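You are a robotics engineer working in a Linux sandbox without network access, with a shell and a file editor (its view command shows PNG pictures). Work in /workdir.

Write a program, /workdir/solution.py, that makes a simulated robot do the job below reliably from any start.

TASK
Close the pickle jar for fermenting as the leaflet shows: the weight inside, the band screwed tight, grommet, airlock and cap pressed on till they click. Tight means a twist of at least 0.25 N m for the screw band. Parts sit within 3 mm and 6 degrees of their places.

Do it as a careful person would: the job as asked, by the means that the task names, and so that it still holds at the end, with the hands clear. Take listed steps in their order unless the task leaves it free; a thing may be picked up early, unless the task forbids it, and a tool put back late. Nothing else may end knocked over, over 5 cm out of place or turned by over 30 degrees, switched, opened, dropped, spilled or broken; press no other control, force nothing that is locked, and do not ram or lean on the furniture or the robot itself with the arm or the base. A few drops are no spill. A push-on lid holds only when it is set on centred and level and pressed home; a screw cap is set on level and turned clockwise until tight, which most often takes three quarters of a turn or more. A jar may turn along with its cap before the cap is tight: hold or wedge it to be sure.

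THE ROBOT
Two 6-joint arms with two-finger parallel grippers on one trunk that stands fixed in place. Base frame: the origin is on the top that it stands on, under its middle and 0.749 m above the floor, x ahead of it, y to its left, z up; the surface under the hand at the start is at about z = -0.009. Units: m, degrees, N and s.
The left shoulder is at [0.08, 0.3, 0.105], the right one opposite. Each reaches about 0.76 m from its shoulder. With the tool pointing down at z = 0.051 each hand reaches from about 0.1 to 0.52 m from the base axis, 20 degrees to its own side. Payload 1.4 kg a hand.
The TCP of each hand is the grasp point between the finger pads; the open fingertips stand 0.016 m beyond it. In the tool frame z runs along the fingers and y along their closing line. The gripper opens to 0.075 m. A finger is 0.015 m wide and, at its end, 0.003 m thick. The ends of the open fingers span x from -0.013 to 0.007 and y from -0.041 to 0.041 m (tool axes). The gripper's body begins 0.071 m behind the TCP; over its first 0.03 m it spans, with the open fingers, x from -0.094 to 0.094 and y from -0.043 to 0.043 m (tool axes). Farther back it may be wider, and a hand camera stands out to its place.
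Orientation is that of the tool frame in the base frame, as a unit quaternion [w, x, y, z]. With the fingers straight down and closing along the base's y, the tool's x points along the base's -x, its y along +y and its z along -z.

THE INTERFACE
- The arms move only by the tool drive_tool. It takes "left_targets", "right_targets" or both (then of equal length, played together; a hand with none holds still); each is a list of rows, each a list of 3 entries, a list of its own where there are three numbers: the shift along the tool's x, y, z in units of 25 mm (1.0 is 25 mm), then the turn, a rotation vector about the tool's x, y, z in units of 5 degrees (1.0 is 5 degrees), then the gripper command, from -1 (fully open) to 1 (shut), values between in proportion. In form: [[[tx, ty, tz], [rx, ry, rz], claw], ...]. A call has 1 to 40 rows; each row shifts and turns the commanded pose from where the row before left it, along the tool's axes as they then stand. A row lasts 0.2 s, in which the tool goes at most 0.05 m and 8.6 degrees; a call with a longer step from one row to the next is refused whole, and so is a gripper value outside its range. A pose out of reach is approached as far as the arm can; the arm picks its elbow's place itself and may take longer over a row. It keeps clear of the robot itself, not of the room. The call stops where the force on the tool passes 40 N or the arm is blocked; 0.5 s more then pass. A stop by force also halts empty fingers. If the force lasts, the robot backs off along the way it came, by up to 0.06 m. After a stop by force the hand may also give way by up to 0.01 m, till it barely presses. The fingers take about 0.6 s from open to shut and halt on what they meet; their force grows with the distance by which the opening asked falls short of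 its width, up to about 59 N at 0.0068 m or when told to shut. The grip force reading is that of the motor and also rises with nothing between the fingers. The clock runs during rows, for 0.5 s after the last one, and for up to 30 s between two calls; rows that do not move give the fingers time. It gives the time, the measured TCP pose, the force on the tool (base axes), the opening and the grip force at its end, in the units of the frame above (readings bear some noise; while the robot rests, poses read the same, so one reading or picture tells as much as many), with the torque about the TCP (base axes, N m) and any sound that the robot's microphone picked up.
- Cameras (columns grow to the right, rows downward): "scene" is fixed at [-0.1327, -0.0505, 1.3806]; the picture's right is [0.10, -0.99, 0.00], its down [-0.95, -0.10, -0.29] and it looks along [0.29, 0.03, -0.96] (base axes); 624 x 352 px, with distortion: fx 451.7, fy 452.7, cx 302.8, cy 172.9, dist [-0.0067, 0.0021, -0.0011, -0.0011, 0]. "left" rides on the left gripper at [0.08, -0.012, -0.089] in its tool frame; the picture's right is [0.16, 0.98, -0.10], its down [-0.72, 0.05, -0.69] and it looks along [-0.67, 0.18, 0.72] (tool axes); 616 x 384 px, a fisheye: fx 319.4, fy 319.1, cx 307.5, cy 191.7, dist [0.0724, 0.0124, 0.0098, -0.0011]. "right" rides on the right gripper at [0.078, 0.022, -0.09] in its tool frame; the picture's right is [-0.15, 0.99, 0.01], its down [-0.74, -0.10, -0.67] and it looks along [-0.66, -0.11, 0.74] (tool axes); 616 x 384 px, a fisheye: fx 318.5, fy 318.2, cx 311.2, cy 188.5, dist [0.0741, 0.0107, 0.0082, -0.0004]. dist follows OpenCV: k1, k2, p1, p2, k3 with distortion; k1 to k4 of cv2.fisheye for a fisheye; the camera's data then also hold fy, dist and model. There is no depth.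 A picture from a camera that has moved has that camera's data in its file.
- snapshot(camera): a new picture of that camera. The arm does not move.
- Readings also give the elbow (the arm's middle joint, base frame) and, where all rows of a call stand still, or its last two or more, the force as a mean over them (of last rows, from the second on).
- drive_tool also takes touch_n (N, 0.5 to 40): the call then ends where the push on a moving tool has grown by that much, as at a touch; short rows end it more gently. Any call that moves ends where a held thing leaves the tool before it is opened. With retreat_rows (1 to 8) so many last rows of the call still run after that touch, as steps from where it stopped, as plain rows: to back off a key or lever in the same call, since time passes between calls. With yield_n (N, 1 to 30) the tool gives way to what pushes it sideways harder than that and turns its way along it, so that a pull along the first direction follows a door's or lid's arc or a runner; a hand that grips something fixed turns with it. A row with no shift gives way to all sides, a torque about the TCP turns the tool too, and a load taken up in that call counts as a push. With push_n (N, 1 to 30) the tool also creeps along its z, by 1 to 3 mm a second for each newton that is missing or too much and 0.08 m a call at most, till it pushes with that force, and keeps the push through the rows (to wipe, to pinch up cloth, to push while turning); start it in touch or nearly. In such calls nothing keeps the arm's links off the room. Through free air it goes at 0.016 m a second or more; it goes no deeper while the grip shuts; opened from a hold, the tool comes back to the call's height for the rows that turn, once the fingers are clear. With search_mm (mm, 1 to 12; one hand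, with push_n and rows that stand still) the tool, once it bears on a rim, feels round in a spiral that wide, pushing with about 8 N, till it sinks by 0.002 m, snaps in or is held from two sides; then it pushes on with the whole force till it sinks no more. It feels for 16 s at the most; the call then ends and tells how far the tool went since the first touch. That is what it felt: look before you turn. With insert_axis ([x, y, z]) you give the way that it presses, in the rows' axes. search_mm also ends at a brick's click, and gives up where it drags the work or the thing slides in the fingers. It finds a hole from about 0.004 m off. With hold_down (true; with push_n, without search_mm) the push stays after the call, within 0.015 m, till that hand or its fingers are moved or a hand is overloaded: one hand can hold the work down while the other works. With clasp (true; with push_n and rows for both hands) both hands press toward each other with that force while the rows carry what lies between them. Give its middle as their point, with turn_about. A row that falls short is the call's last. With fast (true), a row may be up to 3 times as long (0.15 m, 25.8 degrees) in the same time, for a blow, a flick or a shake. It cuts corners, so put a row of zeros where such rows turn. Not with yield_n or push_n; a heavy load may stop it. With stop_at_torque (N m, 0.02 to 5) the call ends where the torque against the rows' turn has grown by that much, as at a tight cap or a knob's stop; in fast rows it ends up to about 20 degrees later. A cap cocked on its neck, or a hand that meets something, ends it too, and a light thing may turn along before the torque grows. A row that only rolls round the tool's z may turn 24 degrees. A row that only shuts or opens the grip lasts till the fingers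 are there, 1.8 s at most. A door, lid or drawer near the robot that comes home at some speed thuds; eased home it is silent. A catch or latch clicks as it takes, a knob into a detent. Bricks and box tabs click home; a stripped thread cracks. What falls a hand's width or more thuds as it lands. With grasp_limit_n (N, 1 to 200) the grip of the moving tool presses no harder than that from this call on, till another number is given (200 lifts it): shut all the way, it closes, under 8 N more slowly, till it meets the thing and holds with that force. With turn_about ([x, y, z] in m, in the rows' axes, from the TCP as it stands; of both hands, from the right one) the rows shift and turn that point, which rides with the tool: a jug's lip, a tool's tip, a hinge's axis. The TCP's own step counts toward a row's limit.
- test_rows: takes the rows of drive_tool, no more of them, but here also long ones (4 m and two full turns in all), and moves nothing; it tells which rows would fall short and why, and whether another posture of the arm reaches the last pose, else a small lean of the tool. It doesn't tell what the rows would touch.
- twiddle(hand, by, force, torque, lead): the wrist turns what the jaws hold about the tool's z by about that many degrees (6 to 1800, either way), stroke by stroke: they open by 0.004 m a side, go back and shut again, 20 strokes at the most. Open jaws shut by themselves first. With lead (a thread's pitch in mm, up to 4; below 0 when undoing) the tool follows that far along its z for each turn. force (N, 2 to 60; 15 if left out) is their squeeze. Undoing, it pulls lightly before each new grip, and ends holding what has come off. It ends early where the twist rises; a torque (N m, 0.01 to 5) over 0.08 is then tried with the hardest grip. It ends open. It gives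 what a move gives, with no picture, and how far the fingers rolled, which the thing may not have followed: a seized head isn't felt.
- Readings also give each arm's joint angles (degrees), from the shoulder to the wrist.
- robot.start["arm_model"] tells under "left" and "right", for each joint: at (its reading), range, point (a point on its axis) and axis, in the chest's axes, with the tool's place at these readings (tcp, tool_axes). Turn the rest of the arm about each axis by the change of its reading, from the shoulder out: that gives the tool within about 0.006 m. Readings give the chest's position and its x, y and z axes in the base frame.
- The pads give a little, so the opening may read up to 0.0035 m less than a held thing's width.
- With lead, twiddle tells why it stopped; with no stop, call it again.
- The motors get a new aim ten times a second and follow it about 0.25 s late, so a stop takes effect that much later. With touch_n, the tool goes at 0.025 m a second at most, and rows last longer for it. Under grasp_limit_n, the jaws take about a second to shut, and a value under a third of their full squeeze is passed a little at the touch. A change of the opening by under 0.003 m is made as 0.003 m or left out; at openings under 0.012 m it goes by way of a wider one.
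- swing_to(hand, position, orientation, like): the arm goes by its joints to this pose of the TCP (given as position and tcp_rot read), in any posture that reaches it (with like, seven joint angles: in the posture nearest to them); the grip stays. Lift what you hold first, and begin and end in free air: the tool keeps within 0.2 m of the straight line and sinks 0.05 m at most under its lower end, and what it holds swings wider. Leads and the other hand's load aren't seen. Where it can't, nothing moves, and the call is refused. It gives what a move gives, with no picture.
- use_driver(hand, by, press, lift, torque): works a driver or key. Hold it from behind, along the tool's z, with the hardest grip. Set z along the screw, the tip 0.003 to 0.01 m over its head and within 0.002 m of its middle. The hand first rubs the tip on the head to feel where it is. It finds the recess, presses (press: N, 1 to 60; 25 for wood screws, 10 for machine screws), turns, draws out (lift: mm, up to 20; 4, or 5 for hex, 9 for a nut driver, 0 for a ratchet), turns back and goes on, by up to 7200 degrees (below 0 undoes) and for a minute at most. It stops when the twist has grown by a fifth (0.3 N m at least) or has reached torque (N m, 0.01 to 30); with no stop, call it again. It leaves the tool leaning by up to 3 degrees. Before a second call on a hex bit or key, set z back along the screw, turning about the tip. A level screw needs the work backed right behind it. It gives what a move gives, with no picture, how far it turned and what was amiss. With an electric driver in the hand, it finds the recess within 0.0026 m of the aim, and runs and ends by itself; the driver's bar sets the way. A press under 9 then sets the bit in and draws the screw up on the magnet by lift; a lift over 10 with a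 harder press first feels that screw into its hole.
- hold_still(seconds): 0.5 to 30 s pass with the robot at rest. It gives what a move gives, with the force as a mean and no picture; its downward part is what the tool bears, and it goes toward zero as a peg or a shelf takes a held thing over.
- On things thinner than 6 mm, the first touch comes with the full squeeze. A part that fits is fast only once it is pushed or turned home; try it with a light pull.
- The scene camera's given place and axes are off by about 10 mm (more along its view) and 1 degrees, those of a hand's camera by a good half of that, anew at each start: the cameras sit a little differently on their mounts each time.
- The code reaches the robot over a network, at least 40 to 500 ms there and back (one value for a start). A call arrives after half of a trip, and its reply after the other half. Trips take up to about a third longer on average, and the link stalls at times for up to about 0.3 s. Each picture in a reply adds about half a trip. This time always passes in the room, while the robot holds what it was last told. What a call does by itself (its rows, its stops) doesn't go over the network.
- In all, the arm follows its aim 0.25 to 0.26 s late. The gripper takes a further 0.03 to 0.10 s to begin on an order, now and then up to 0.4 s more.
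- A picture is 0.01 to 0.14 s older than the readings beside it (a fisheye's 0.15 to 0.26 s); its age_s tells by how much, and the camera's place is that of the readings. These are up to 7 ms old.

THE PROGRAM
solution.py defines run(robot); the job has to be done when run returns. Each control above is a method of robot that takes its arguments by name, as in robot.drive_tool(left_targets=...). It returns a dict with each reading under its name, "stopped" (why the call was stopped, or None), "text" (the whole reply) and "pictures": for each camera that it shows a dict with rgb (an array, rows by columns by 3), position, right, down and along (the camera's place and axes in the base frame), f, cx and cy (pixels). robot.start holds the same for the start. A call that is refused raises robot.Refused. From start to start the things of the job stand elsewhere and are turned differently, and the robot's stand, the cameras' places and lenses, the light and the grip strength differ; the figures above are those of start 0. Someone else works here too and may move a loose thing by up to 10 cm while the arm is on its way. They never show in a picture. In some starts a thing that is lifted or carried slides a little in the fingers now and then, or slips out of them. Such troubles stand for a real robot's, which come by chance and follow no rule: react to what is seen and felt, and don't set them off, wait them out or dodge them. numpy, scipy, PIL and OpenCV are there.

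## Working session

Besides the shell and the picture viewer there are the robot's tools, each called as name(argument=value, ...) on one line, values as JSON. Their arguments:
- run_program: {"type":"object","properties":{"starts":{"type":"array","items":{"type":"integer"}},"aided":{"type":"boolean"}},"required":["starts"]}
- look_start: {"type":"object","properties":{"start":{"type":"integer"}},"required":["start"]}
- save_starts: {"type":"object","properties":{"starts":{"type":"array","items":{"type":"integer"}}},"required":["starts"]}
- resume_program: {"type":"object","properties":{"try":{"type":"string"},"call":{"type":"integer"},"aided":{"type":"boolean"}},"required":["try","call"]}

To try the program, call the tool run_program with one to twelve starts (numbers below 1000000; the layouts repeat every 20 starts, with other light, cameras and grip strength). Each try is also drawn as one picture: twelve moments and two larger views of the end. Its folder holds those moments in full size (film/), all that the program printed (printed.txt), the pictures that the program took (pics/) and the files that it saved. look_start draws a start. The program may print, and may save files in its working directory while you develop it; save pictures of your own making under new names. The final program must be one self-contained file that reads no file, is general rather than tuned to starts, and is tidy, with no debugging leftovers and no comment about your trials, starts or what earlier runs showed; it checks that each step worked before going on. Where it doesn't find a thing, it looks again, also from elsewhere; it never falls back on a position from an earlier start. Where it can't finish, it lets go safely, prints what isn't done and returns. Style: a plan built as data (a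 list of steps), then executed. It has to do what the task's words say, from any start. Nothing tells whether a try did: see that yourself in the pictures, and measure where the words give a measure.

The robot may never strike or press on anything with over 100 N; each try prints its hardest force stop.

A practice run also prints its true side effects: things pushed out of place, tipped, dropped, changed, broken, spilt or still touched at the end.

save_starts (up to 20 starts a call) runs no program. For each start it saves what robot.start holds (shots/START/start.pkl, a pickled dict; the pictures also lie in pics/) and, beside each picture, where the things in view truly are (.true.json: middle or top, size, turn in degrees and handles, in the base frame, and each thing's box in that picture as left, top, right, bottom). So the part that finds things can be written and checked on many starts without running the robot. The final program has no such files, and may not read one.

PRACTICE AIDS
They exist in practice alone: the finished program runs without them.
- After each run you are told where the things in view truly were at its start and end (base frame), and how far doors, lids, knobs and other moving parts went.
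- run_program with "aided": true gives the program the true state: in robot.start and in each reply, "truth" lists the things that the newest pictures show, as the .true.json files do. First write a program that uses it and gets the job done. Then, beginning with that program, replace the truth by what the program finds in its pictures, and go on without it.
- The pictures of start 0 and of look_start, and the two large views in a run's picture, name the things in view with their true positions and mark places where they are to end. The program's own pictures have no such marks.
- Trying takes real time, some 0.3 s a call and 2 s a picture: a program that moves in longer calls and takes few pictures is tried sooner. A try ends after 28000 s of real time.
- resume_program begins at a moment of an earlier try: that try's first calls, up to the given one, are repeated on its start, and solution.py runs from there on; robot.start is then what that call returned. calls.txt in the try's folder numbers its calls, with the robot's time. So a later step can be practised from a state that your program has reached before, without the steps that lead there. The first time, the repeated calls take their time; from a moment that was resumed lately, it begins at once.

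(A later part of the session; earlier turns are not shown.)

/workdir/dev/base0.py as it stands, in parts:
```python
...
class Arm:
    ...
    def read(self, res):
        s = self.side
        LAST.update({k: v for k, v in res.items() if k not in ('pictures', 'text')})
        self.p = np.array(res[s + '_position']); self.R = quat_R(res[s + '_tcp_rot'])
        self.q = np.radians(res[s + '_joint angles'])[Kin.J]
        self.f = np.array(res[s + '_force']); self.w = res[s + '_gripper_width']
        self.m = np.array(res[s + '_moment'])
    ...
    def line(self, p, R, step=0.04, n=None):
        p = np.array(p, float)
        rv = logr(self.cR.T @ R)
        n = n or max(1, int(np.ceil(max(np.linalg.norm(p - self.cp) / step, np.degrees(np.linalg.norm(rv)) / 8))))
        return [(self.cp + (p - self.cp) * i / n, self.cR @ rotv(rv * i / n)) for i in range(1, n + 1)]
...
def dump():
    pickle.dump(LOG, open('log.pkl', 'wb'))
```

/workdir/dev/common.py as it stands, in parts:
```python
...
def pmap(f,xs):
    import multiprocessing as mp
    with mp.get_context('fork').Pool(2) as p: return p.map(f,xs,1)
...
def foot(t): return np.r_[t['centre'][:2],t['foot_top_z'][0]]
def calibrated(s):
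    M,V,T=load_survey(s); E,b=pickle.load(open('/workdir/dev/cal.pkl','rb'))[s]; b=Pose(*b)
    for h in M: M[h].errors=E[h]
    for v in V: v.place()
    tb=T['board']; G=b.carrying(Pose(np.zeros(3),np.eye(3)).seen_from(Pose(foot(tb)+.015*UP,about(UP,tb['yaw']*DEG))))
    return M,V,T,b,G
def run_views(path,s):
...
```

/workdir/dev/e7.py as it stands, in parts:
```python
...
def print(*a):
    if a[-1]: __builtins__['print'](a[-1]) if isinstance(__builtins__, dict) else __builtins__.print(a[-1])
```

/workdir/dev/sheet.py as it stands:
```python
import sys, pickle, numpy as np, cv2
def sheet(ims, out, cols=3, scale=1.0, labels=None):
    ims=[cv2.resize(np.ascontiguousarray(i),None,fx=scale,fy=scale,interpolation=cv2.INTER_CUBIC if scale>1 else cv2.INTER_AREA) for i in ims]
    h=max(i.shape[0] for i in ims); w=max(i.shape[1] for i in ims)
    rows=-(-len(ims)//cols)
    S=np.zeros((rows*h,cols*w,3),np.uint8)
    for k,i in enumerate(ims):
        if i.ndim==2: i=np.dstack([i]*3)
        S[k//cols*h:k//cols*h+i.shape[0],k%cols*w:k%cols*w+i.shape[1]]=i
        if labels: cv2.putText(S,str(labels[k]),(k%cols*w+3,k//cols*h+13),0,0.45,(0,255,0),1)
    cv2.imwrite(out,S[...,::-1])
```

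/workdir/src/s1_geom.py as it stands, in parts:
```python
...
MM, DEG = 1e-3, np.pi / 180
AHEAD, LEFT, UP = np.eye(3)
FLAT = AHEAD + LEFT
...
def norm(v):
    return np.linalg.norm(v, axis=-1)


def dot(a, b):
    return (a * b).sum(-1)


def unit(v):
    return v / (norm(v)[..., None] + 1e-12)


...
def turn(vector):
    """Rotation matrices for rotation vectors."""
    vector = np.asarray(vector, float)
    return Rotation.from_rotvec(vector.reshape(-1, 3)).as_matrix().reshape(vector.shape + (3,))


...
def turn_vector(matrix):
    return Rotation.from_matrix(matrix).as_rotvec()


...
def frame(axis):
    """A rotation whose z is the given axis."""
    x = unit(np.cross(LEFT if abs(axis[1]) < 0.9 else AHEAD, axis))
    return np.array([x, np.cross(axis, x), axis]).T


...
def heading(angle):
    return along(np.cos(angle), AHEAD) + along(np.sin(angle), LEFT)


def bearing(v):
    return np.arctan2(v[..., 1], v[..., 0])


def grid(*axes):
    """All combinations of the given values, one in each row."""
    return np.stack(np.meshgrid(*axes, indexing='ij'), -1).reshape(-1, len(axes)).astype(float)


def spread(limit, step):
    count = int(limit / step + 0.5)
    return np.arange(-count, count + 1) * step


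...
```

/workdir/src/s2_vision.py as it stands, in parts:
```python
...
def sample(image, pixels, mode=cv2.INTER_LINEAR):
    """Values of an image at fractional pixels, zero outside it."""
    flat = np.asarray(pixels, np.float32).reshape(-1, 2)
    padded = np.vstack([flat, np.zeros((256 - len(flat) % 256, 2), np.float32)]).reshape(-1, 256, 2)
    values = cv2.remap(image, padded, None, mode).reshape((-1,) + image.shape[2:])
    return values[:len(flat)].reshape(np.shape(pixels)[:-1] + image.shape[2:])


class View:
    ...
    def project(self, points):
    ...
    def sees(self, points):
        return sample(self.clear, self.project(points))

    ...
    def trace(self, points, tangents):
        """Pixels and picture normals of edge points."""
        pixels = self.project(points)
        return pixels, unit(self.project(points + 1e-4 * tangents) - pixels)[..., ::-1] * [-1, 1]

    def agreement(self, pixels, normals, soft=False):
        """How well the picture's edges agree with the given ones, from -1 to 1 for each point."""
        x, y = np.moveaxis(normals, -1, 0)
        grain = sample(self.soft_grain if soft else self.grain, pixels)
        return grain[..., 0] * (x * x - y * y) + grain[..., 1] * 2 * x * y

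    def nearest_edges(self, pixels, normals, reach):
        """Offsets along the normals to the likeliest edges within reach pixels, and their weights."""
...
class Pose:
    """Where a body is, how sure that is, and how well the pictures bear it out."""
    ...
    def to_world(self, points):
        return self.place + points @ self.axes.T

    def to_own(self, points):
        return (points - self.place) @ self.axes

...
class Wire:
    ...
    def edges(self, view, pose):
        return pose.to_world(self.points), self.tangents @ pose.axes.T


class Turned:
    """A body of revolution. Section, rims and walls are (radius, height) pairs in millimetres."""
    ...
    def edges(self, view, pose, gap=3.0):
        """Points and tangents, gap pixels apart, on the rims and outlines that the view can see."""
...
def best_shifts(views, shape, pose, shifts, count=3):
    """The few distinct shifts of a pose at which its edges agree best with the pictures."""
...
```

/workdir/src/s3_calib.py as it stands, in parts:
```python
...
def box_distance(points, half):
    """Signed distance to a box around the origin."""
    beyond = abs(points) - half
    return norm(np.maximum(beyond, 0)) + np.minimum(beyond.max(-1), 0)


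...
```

View /workdir/v/a.png

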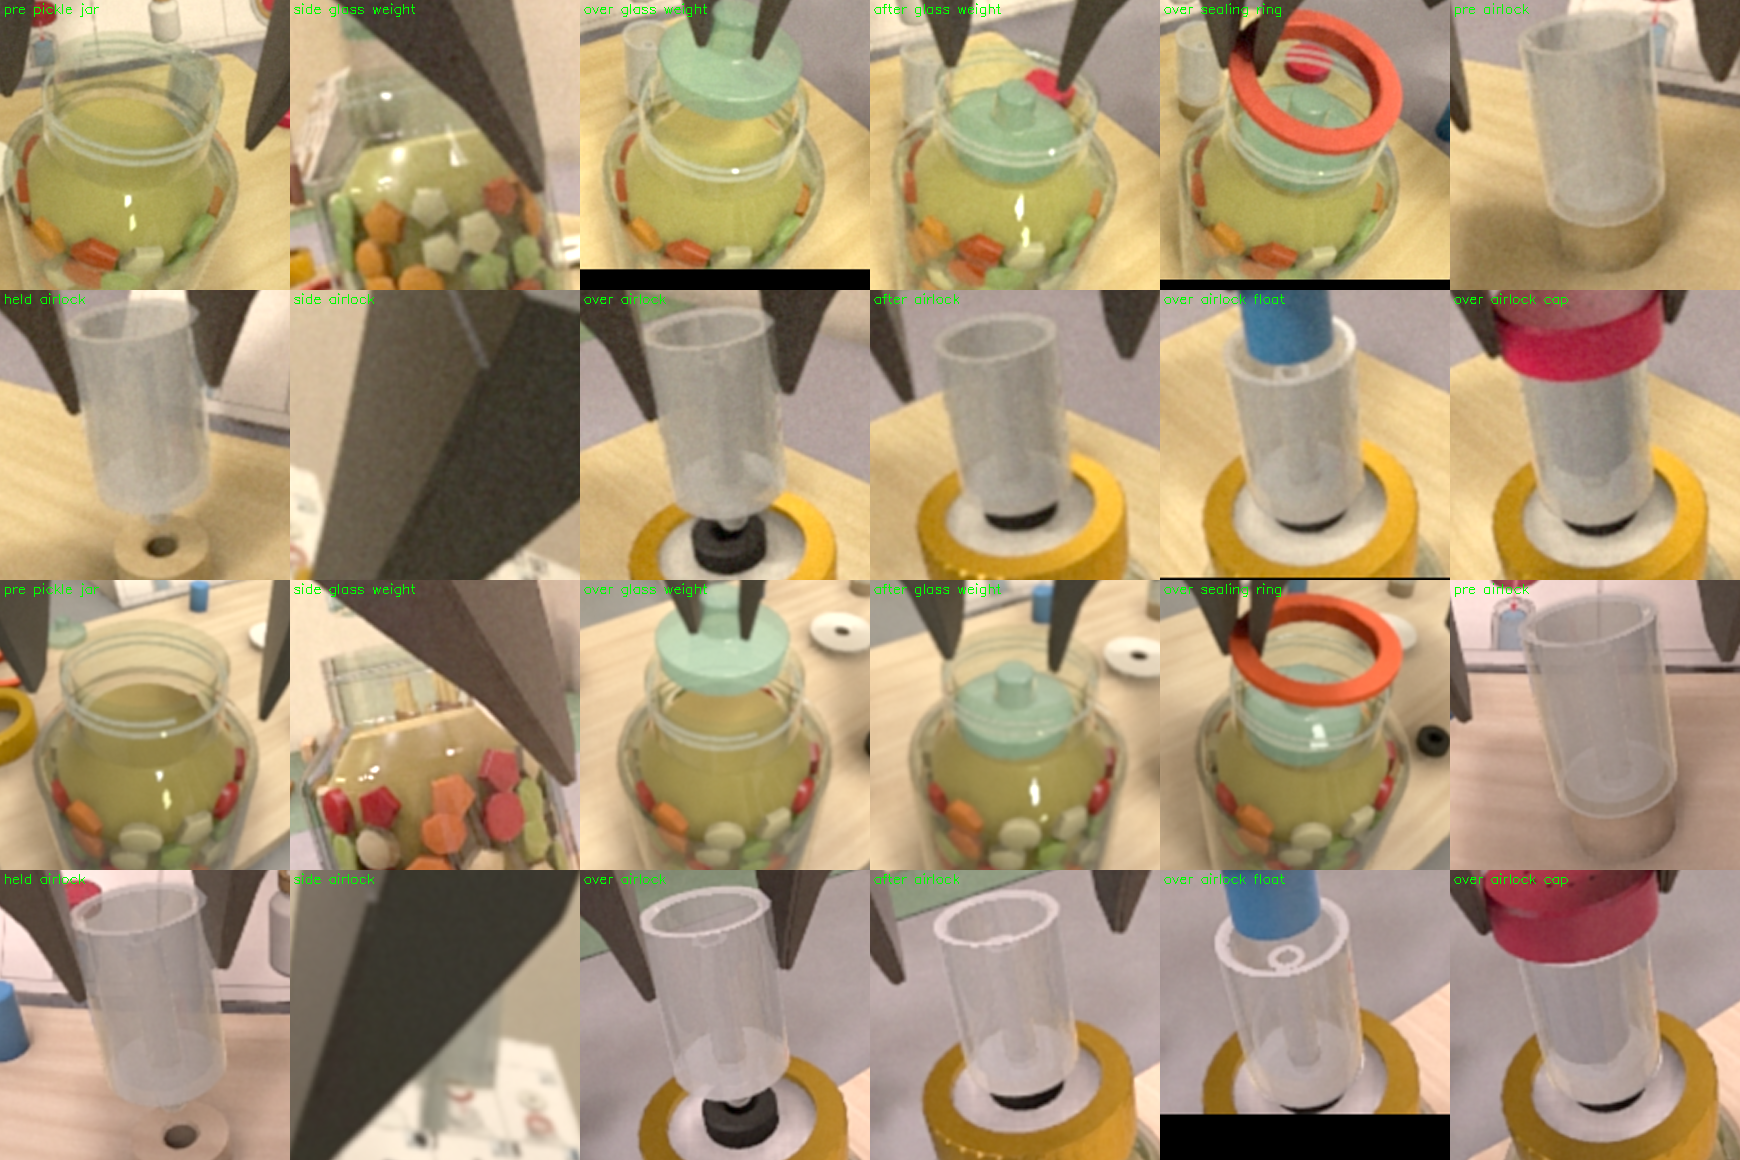

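```bash
cd /workdir/dev && cat > shp.py <<'E'
SH = {
 'ring': ([(19.5,0),(22,0),(22,5),(26.5,5),(26.5,8),(19.5,8)], [(26.5,8),(19.5,8),(26.5,5),(19.5,0),(22,0)], [(26.5,5,26.5,8),(22,0,22,5)]),
 'lid': ([(6.7,6),(16,6),(16,0),(18.5,0),(18.5,6),(26.7,6),(26.7,9),(6.7,9)], [(26.7,9),(6.7,9),(26.7,6),(6.7,6),(18.5,0)], [(26.7,6,26.7,9),(18.5,0,18.5,6)]),
 'band': ([(28,0),(30.7,0),(30.7,20),(22.5,20),(22.5,17.5),(28,17.5)], [(30.7,20),(22.5,20),(22.5,17.5),(30.7,0),(28,0)], [(30.7,0,30.7,20)]),
 'grommet': ([(4.5,0),(6.5,0),(6.5,6),(10.7,6),(10.7,14),(4.5,14)], [(10.7,14),(10.7,6),(6.5,0),(4.5,14)], [(10.7,6,10.7,14),(6.5,0,6.5,6)]),
 'float': ([(0,0),(10.5,0),(10.5,30),(0,30)], [(10.5,30),(10.5,0)], [(10.5,0,10.5,30)]),
 'cap': ([(0,0),(19.5,0),(19.5,12),(0,12)], [(19.5,12),(19.5,0)], [(19.5,0,19.5,12)]),
 'weight': ([(0,0),(21.5,0),(21.5,10),(7,10),(7,23),(0,23)], [(21.5,10),(21.5,0),(7,23),(7,10)], [(21.5,0,21.5,10),(7,10,7,23)]),
 'airlock': ([(0,13),(16,13),(16,59),(0,59)], [(16,59),(13.3,59),(16,13)], [(16,13,16,59)]),
 'jar': ([(0,0),(39,0),(39,80),(22.5,98),(0,98)], [(22.5,98)], [(26.5,106,26.5,124),(42,8,42,80),(39,80,22.5,98)]),
}
def samples(s,maxd=.3):
    out=[]
    M,V,T,b,G=calibrated(s)
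    for v in V[1:]: v.T=T; v.tag='survey'
    V=V[1:]
    if s in (0,1,2,3,8,10): V+=run_views('004',s)[1]
    if s in (1,3): V+=run_views('007',s)[1]
    for v in V:
        for n in SH:
            t=v.T[n]
            if t['tilt']>1: continue
            P=Pose(G.to_world(foot(t)),np.eye(3)); c=P.at(t['size'][2]*.7)
            if norm(c-v.eye)>maxd or v.sees(c)<.5: continue
            j=v.T['jar']
            onjar=lambda k: norm(np.array(v.T[k]['centre'][:2])-j['centre'][:2])<.01
            nxt={'jar':'weight','weight':'ring','ring':'lid','lid':'band','band':'airlock','grommet':'airlock','airlock':'cap','float':'float','cap':None}[n]
            if nxt and onjar(nxt) and onjar(n): continue
            out.append((n,v,P))
    return out
def lateral(v,S,P,dep=1e-4):
    F=frame(unit(P.at(S.height*.7)-v.eye))
    Q=best_shifts([v],S,P,grid(spread(5,.5),spread(5,.5),[0])@F.T*MM,1)[0]
    return Q
E
cat > t_rz.py <<'E'
exec(open('common.py').read()); exec(open('shp.py').read())
SS={n:Turned(*SH[n]) for n in SH}
def one(s):
    out={}
    for n,v,P in samples(s,.27):
        if n not in('jar','airlock'): continue
        S=SS[n]; Q=lateral(v,S,P)
        rr=np.arange(0,46 if n=='jar' else 23,.5 if n=='jar' else .25)*MM; zz=np.arange(0,130 if n=='jar' else 65,.5 if n=='jar' else .25)*MM
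        g=grid(zz,rr); b0=bearing(v.eye-Q.place); m=[]
        for A in (np.linspace(-50,50,11),np.r_[np.linspace(60,120,7),-np.linspace(60,120,7)],np.linspace(130,230,11)):
            a=b0+A*DEG; pts=Q.place+g[:,1,None,None]*heading(a)+g[:,0,None,None]*UP
            m.append(v.agreement(*v.trace(pts,heading(a+np.pi/2))).mean(1).reshape(len(zz),len(rr)))
        a=b0+np.array([1,-1])*np.arccos(g[:,1,None]/max(norm((v.eye-Q.place)*FLAT),.05)); pts=Q.place+g[:,1,None,None]*heading(a)+g[:,0,None,None]*UP
        m.append(v.agreement(*v.trace(pts,UP)).mean(1).reshape(len(zz),len(rr)))
        out.setdefault(n,[]).append(np.hstack(m)[::-1].astype(np.float32))
    return out
R=pmap(one,range(20)); ims=[]
for n in('jar','airlock'):
    A=[a for r in R for a in r.get(n,[])]; print(n,len(A)); m=np.mean(A,0)
    im=cv2.applyColorMap((m/.6*255).clip(0,255).astype(np.uint8),cv2.COLORMAP_INFERNO)[...,::-1].copy()
    im=cv2.resize(im,None,fx=2.4,fy=2.4)
    for z in range(0,260,20):
        for k in range(4):
            for r in range(0,92,20): cv2.circle(im,(int((k*92+r+.5)*2.4),int((259.5-z)*2.4)),1,(0,255,255),-1)
    ims.append(im)
sheet(ims,'/workdir/v/a.png',2)
E
python t_rz.py
```

```text
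jar 58
airlock 46
```

View /workdir/v/a.png

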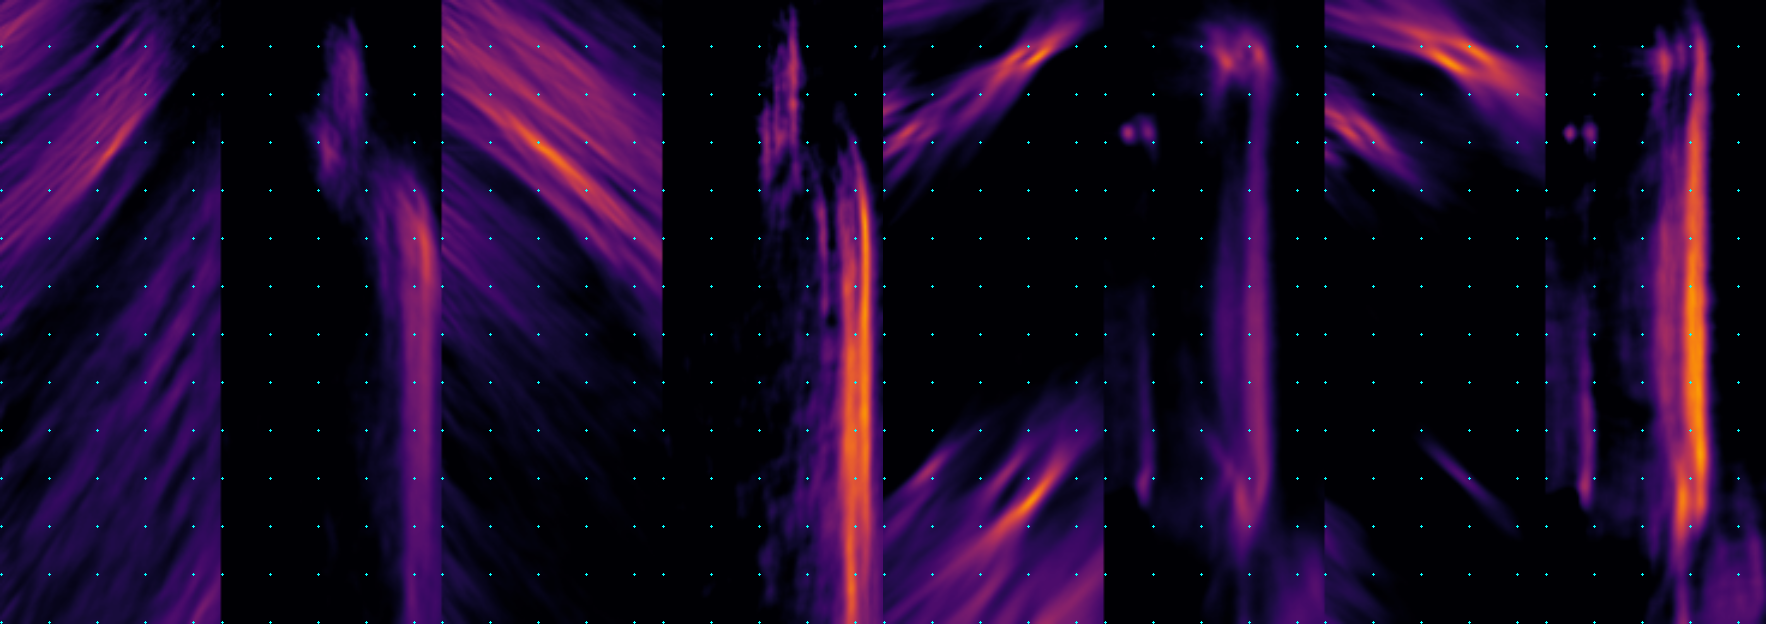

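```bash
cd /workdir/dev && cat > t_shape.py <<'E'
exec(open('common.py').read()); exec(open('shp.py').read())
SH['airlock']=([(0,13.5),(15,13.5),(15,58),(0,58)], [(16,59),(13,59),(15.7,13)], [(16,13,16,59),(4.3,0,4.3,13)])
SH['jar']=([(0,0),(39,0),(39,80),(22,98),(0,98)], [(22.5,98),(42,80),(42,0),(39,80)], [(27,106,27,122),(42,8,42,80),(39,80,22.5,98),(42,80,26,104),(39,8,39,80)])
D=[x for s in (0,1,2,3,8,10) for x in samples(s,.26)]
def one(n):
    sec,rims,walls=SH[n]; rims=np.array(rims,float); walls=np.array(walls,float); X=[(v,P) for k,v,P in D if k==n]
    Qs=[lateral(v,Turned(sec,rims,walls),P) for v,P in X]
    for it in range(5):
        S=Turned(sec,rims,walls); nf=len(rims)+len(walls); H=np.eye(2*nf)/(.3*MM)**2; g=np.zeros(2*nf); ag=np.zeros((nf,2)); dep=[]
        for i,(v,P) in enumerate(X):
            Q=Qs[i]=fit([v],S,Qs[i],.15*MM,.1*DEG,(2,2),S.height*.7) if it==0 else Qs[i]
            if Q.support<.2: continue
            ray=unit(P.at(S.height*.7)-v.eye); A=[];r=[];W=[]
            for f in range(nf):
                S.rims=rims[f:f+1]*MM; S.walls=walls[f-len(rims):f-len(rims)+1]*MM if f>=len(rims) else []
                try: pts,tan=S.edges(v,Q)
                except ValueError: continue
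                if not len(pts): continue
                U,N=v.trace(pts,tan); off,w=v.nearest_edges(U,N,2); ag[f]+=v.agreement(U,N).sum(),sample(v.clear,U).sum()
                sl=dot(v.project(pts+1e-5*np.eye(3)[:,None])-U,N).T/1e-5; o=Q.to_own(pts); a=np.zeros((len(pts),2*nf+6)); a[:,-6:-3]=sl; a[:,-3:]=np.cross(pts-Q.at(S.height*.7),sl); rad=dot(sl,unit(o*FLAT))
                if f<len(rims): a[:,2*f]=rad; a[:,2*f+1]=sl[:,2]
                else: wl=S.walls[0]; sh=(o[:,2]-wl[1])/(wl[3]-wl[1]); a[:,2*f]=rad*(1-sh); a[:,2*f+1]=rad*sh
                A.append(a);r.append(off);W.append(w/(1+(off/.7)**2))
            A=np.vstack(A);r=np.concatenate(r);W=np.concatenate(W); h=A.T@(A*W[:,None]); gg=A.T@(W*r)
            pr=np.outer(ray,ray)/(1*MM)**2; h[-6:-3,-6:-3]+=pr+np.eye(3)*1e4; gg[-6:-3]+=pr@(P.place-Q.place); h[-3:,-3:]+=np.eye(3)/(.3*DEG)**2; gg[-3:]-=turn_vector(Q.axes)/(.3*DEG)**2
            iv=np.linalg.inv(h[-6:,-6:]); H+=h[:-6,:-6]-h[:-6,-6:]@iv@h[-6:,:-6]; g+=gg[:-6]-h[:-6,-6:]@iv@gg[-6:]
            st=iv@gg[-6:]; ax=turn(st[3:])@Q.axes; Qs[i]=Pose(Q.at(S.height*.7)+st[:3]-ax[:,2]*S.height*.7,ax,Q.support); dep.append(dot(Qs[i].place-P.place,ray)*1e3)
        H[1,1]+=1e12
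        d=(np.linalg.solve(H,g)/MM).reshape(-1,2); rims+=d[:len(rims)]; walls[:,[0,2]]+=d[len(rims):]
    a=ag[:,0]/(ag[:,1]+1e-9)
    print(n,len(dep),'/',len(X),'depth %.1f+-%.1f'%(np.mean(dep),np.std(dep)),'\n  ',[(*x.round(1).tolist(),'%.2f'%k) for x,k in zip(rims,a)],'\n  ',[(*x.round(1).tolist(),'%.2f'%k) for x,k in zip(walls,a[len(rims):])])
pmap(one,list(SH))
E
time python t_shape.py
```

```text
lid 1 / 36 depth -0.1+-0.0 
   [(27.0, 9.0, '0.83'), (6.7, 8.5, '0.71'), (27.1, 5.8, '0.52'), (6.8, 6.2, '0.23'), (18.3, 0.5, '0.53')] 
   [(26.7, 6.0, 26.7, 9.0, '0.48'), (18.5, 0.0, 18.5, 6.0, '0.00')]
grommet 2 / 32 depth -0.0+-0.0 
   [(11.2, 14.0, '0.32'), (10.8, 6.2, '0.43'), (5.9, 0.5, '0.96'), (4.4, 13.7, '0.63')] 
   [(11.0, 6.0, 11.1, 14.0, '0.54'), (6.3, 0.0, 6.3, 6.0, '0.71')]
float 42 / 42 depth -0.1+-0.6 
   [(10.5, 30.0, '0.61'), (10.2, 0.5, '0.80')] 
   [(10.1, 0.0, 10.4, 30.0, '0.69')]
weight 10 / 23 depth -0.1+-0.7 
   [(21.4, 10.0, '0.56'), (20.8, 1.2, '0.00'), (6.8, 23.7, '0.49'), (7.2, 12.0, '0.41')] 
   [(21.2, 0.0, 21.5, 10.0, '0.45'), (7.1, 10.0, 6.5, 23.0, '0.19')]
airlock 1 / 38 depth -0.3+-0.0 
   [(16.9, 59.0, '0.47'), (13.3, 59.0, '0.19'), (15.8, 12.7, '0.31')] 
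   [(15.9, 13.0, 16.2, 59.0, '0.44'), (4.3, 0.0, 4.3, 13.0, '0.00')]
real	0m15.421s
user	0m17.787s
sys	0m2.341s
```

```bash
cd /workdir/dev && sed -i 's/Q=Qs\[i\]=fit(\[v\],S,/Q=Qs[i]=fit([v],Turned(sec,rims,walls),/; s/a\[len(rims):\])\])$/a[len(rims):])],flush=True)/' t_shape.py && python t_shape.py
```

```text
ring 20 / 20 depth -0.0+-0.7 
   [(27.2, 8.0, '0.82'), (20.2, 7.5, '0.86'), (27.2, 5.2, '0.73'), (19.9, 0.4, '0.85'), (24.1, 1.7, '0.67')] 
   [(27.0, 5.0, 27.1, 8.0, '0.83'), (22.0, 0.0, 22.0, 5.0, '0.00')]
lid 36 / 36 depth -0.1+-1.0 
   [(27.2, 9.0, '0.72'), (6.8, 8.4, '0.69'), (27.1, 5.7, '0.65'), (7.2, 5.7, '0.58'), (19.1, 0.2, '0.42')] 
   [(26.9, 6.0, 27.2, 9.0, '0.77'), (18.7, 0.0, 18.8, 6.0, '-0.18')]
band 32 / 32 depth -0.0+-1.2 
   [(30.0, 20.0, '0.67'), (22.1, 20.0, '0.72'), (21.8, 17.2, '0.47'), (30.7, -0.2, '0.68'), (28.0, 0.4, '0.45')] 
   [(30.8, 0.0, 30.8, 20.0, '0.76')]
grommet 30 / 32 depth 0.0+-0.3 
   [(11.0, 14.0, '0.57'), (11.0, 6.8, '0.62'), (6.0, 1.2, '0.58'), (4.5, 13.8, '0.49')] 
   [(10.9, 6.0, 11.0, 14.0, '0.77'), (6.3, 0.0, 6.3, 6.0, '0.27')]
cap 35 / 35 depth -0.1+-0.5 
   [(19.4, 12.0, '0.71'), (18.9, 0.3, '0.89')] 
   [(19.2, 0.0, 19.3, 12.0, '0.00')]
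float 42 / 42 depth -0.1+-0.6 
   [(10.5, 30.0, '0.61'), (10.2, 0.5, '0.80')] 
   [(10.1, 0.0, 10.4, 30.0, '0.69')]
weight 23 / 23 depth -0.1+-0.8 
   [(21.3, 10.0, '0.54'), (20.9, 0.8, '0.47'), (6.8, 23.6, '0.46'), (7.1, 11.8, '0.38')] 
   [(21.4, 0.0, 21.4, 10.0, '0.43'), (7.1, 10.0, 6.5, 23.0, '0.14')]
airlock 37 / 38 depth -0.0+-0.7 
   [(16.1, 59.0, '0.56'), (12.9, 58.1, '0.49'), (16.0, 13.4, '0.48')] 
   [(16.0, 13.0, 15.9, 59.0, '0.49'), (4.2, 0.0, 4.3, 13.0, '-0.23')]
jar 47 / 47 depth -0.1+-0.8 
   [(22.5, 98.0, '0.31'), (42.3, 80.1, '0.33'), (41.7, 0.5, '0.39'), (39.2, 79.6, '0.24')] 
   [(27.2, 106.0, 27.3, 122.0, '0.34'), (41.9, 8.0, 42.5, 80.0, '0.52'), (38.8, 80.0, 22.6, 98.0, '0.20'), (42.2, 80.0, 25.9, 104.0, '0.24'), (39.2, 8.0, 39.1, 80.0, '0.48')]
```

```bash
cd /workdir/dev && cat > t_col.py <<'E'
exec(open('common.py').read())
FACE={'ring':(23.5,8),'lid':(17,9),'band':(26,20),'grommet':(7.5,14),'float':(4,28),'cap':(10,12),'weight':(14,10),'airlock':(5,45),'jar':(15,98)}
def feat(c): l=np.log(c+8); return np.stack([l[...,0]-l[...,1],l[...,2]-l[...,1],l.max(-1)],-1)
def one(s):
    M,V,T,b,G=calibrated(s); out=[]
    g=grid(spread(.30,.01),spread(.2,.01),[0]); d=box_distance(g[:,:2],BOARD_SIZE[:2]/2)
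    for v in V[:11]:
        def col(P,mn=.8):
            k=v.sees(P)>.9
            return np.median(feat(sample(v.image,v.project(P[k]))),0) if k.mean()>mn else None
        w=col(b.to_world(g[d<-.01]),.1); tb=col(b.to_world(g[(d>.015)&(g[:,1]<.14)])-.015*UP,.1)
        if w is None or tb is None: continue
        for n,(r,z) in FACE.items():
            if T[n]['tilt']>3: continue
            c=col(G.to_world(foot(T[n]))+r*MM*heading(np.arange(20)*.314)+z*MM*UP)
            if c is not None: out.append((n,s,v.fisheye,c,w,tb))
        out+= [('wood',s,v.fisheye,w,w,tb),('table',s,v.fisheye,tb,w,tb)]
    return out
R=sum(pmap(one,range(20)),[]); pickle.dump(R,open('col.pkl','wb'))
COL={'ring':(255,120,0),'lid':(255,255,255),'band':(255,220,0),'grommet':(120,0,200),'float':(40,120,255),'cap':(255,0,60),'weight':(0,255,120),'airlock':(0,255,255),'jar':(130,160,0),'wood':(170,110,70),'table':(120,120,120)}
ims=[]
for ax in (1,2):
  for a in (1,.5,0):
    im=np.zeros((450,560,3),np.uint8)
    for k in np.arange(-2,2.1,.5): cv2.line(im,(int(230+k*180),0),(int(230+k*180),450),(50,50,50)); cv2.line(im,(0,int(170-k*150)),(560,int(170-k*150)),(50,50,50))
    for n,s,f,c,w,tb in R:
        x=c-a*w-(1-a)*tb; cv2.circle(im,(int(230+x[0]*180),int(170-x[ax]*150)),1 if f else 2,COL[n],-1 if f else 1)
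    ims.append(im)
sheet(ims,'/workdir/v/a.png',3)
for n in COL:
    X=np.array([c-(w+tb)/2 for k,s,f,c,w,tb in R if k==n and f]); print(n,np.median(X,0),np.percentile(X,5,0),np.percentile(X,95,0))
for s in (0,4,7): print(np.array([w for k,ss,f,c,w,tb in R if k=='wood' and ss==s]).T)
E
python t_col.py
```

```text
ring [ 0.65 -0.15  0.13] [ 0.35 -0.58 -0.01] [0.86 0.11 0.33]
lid [-0.04  0.07  0.39] [-0.09  0.02  0.16] [-0.    0.14  0.58]
band [ 0.21 -0.62  0.05] [ 0.03 -0.91 -0.27] [ 0.28 -0.31  0.5 ]
grommet [ 0.01  0.02 -1.06] [-0.04 -0.11 -1.3 ] [ 0.05  0.11 -0.37]
float [-0.61  0.52 -0.02] [-0.85  0.4  -0.23] [-0.28  0.66  0.14]
cap [1.05 0.05 0.15] [ 0.19 -0.4  -0.1 ] [1.49 0.63 0.33]
weight [-0.16 -0.06 -0.15] [-0.21 -0.12 -0.37] [-0.1   0.02  0.  ]
airlock [-0.03  0.03 -0.14] [-0.06 -0.04 -0.32] [0.02 0.11 0.07]
jar [ 0.02 -0.41  0.11] [-0.06 -0.65 -0.14] [ 0.07 -0.23  0.27]
wood [ 0.05 -0.12  0.21] [ 0.03 -0.18  0.15] [ 0.08 -0.08  0.32]
table [-0.05  0.12 -0.21] [-0.08  0.08 -0.32] [-0.03  0.18 -0.15]
[[ 0.35  0.26  0.26  0.27  0.27  0.26  0.22  0.22  0.22  0.22  0.22]
 [-0.34 -0.22 -0.21 -0.25 -0.24 -0.23 -0.28 -0.28 -0.29 -0.3  -0.27]
 [ 5.3   5.23  5.27  5.12  5.19  5.13  5.22  5.26  5.22  5.25  5.23]]
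[[ 0.16  0.17  0.17  0.18  0.18  0.18  0.2   0.2   0.21  0.21  0.21]
 [-0.36 -0.22 -0.22 -0.23 -0.24 -0.23 -0.22 -0.24 -0.25 -0.25 -0.23]
 [ 5.08  5.05  5.04  5.    4.97  5.01  5.13  5.1   5.17  5.13  4.96]]
[[ 0.24  0.14  0.14  0.14  0.14  0.14  0.1   0.1   0.1   0.1   0.1 ]
 [-0.36 -0.39 -0.39 -0.42 -0.42 -0.4  -0.24 -0.25 -0.27 -0.27 -0.27]
 [ 5.43  5.29  5.28  5.21  5.22  5.31  5.24  5.32  5.28  5.33  5.29]]
```

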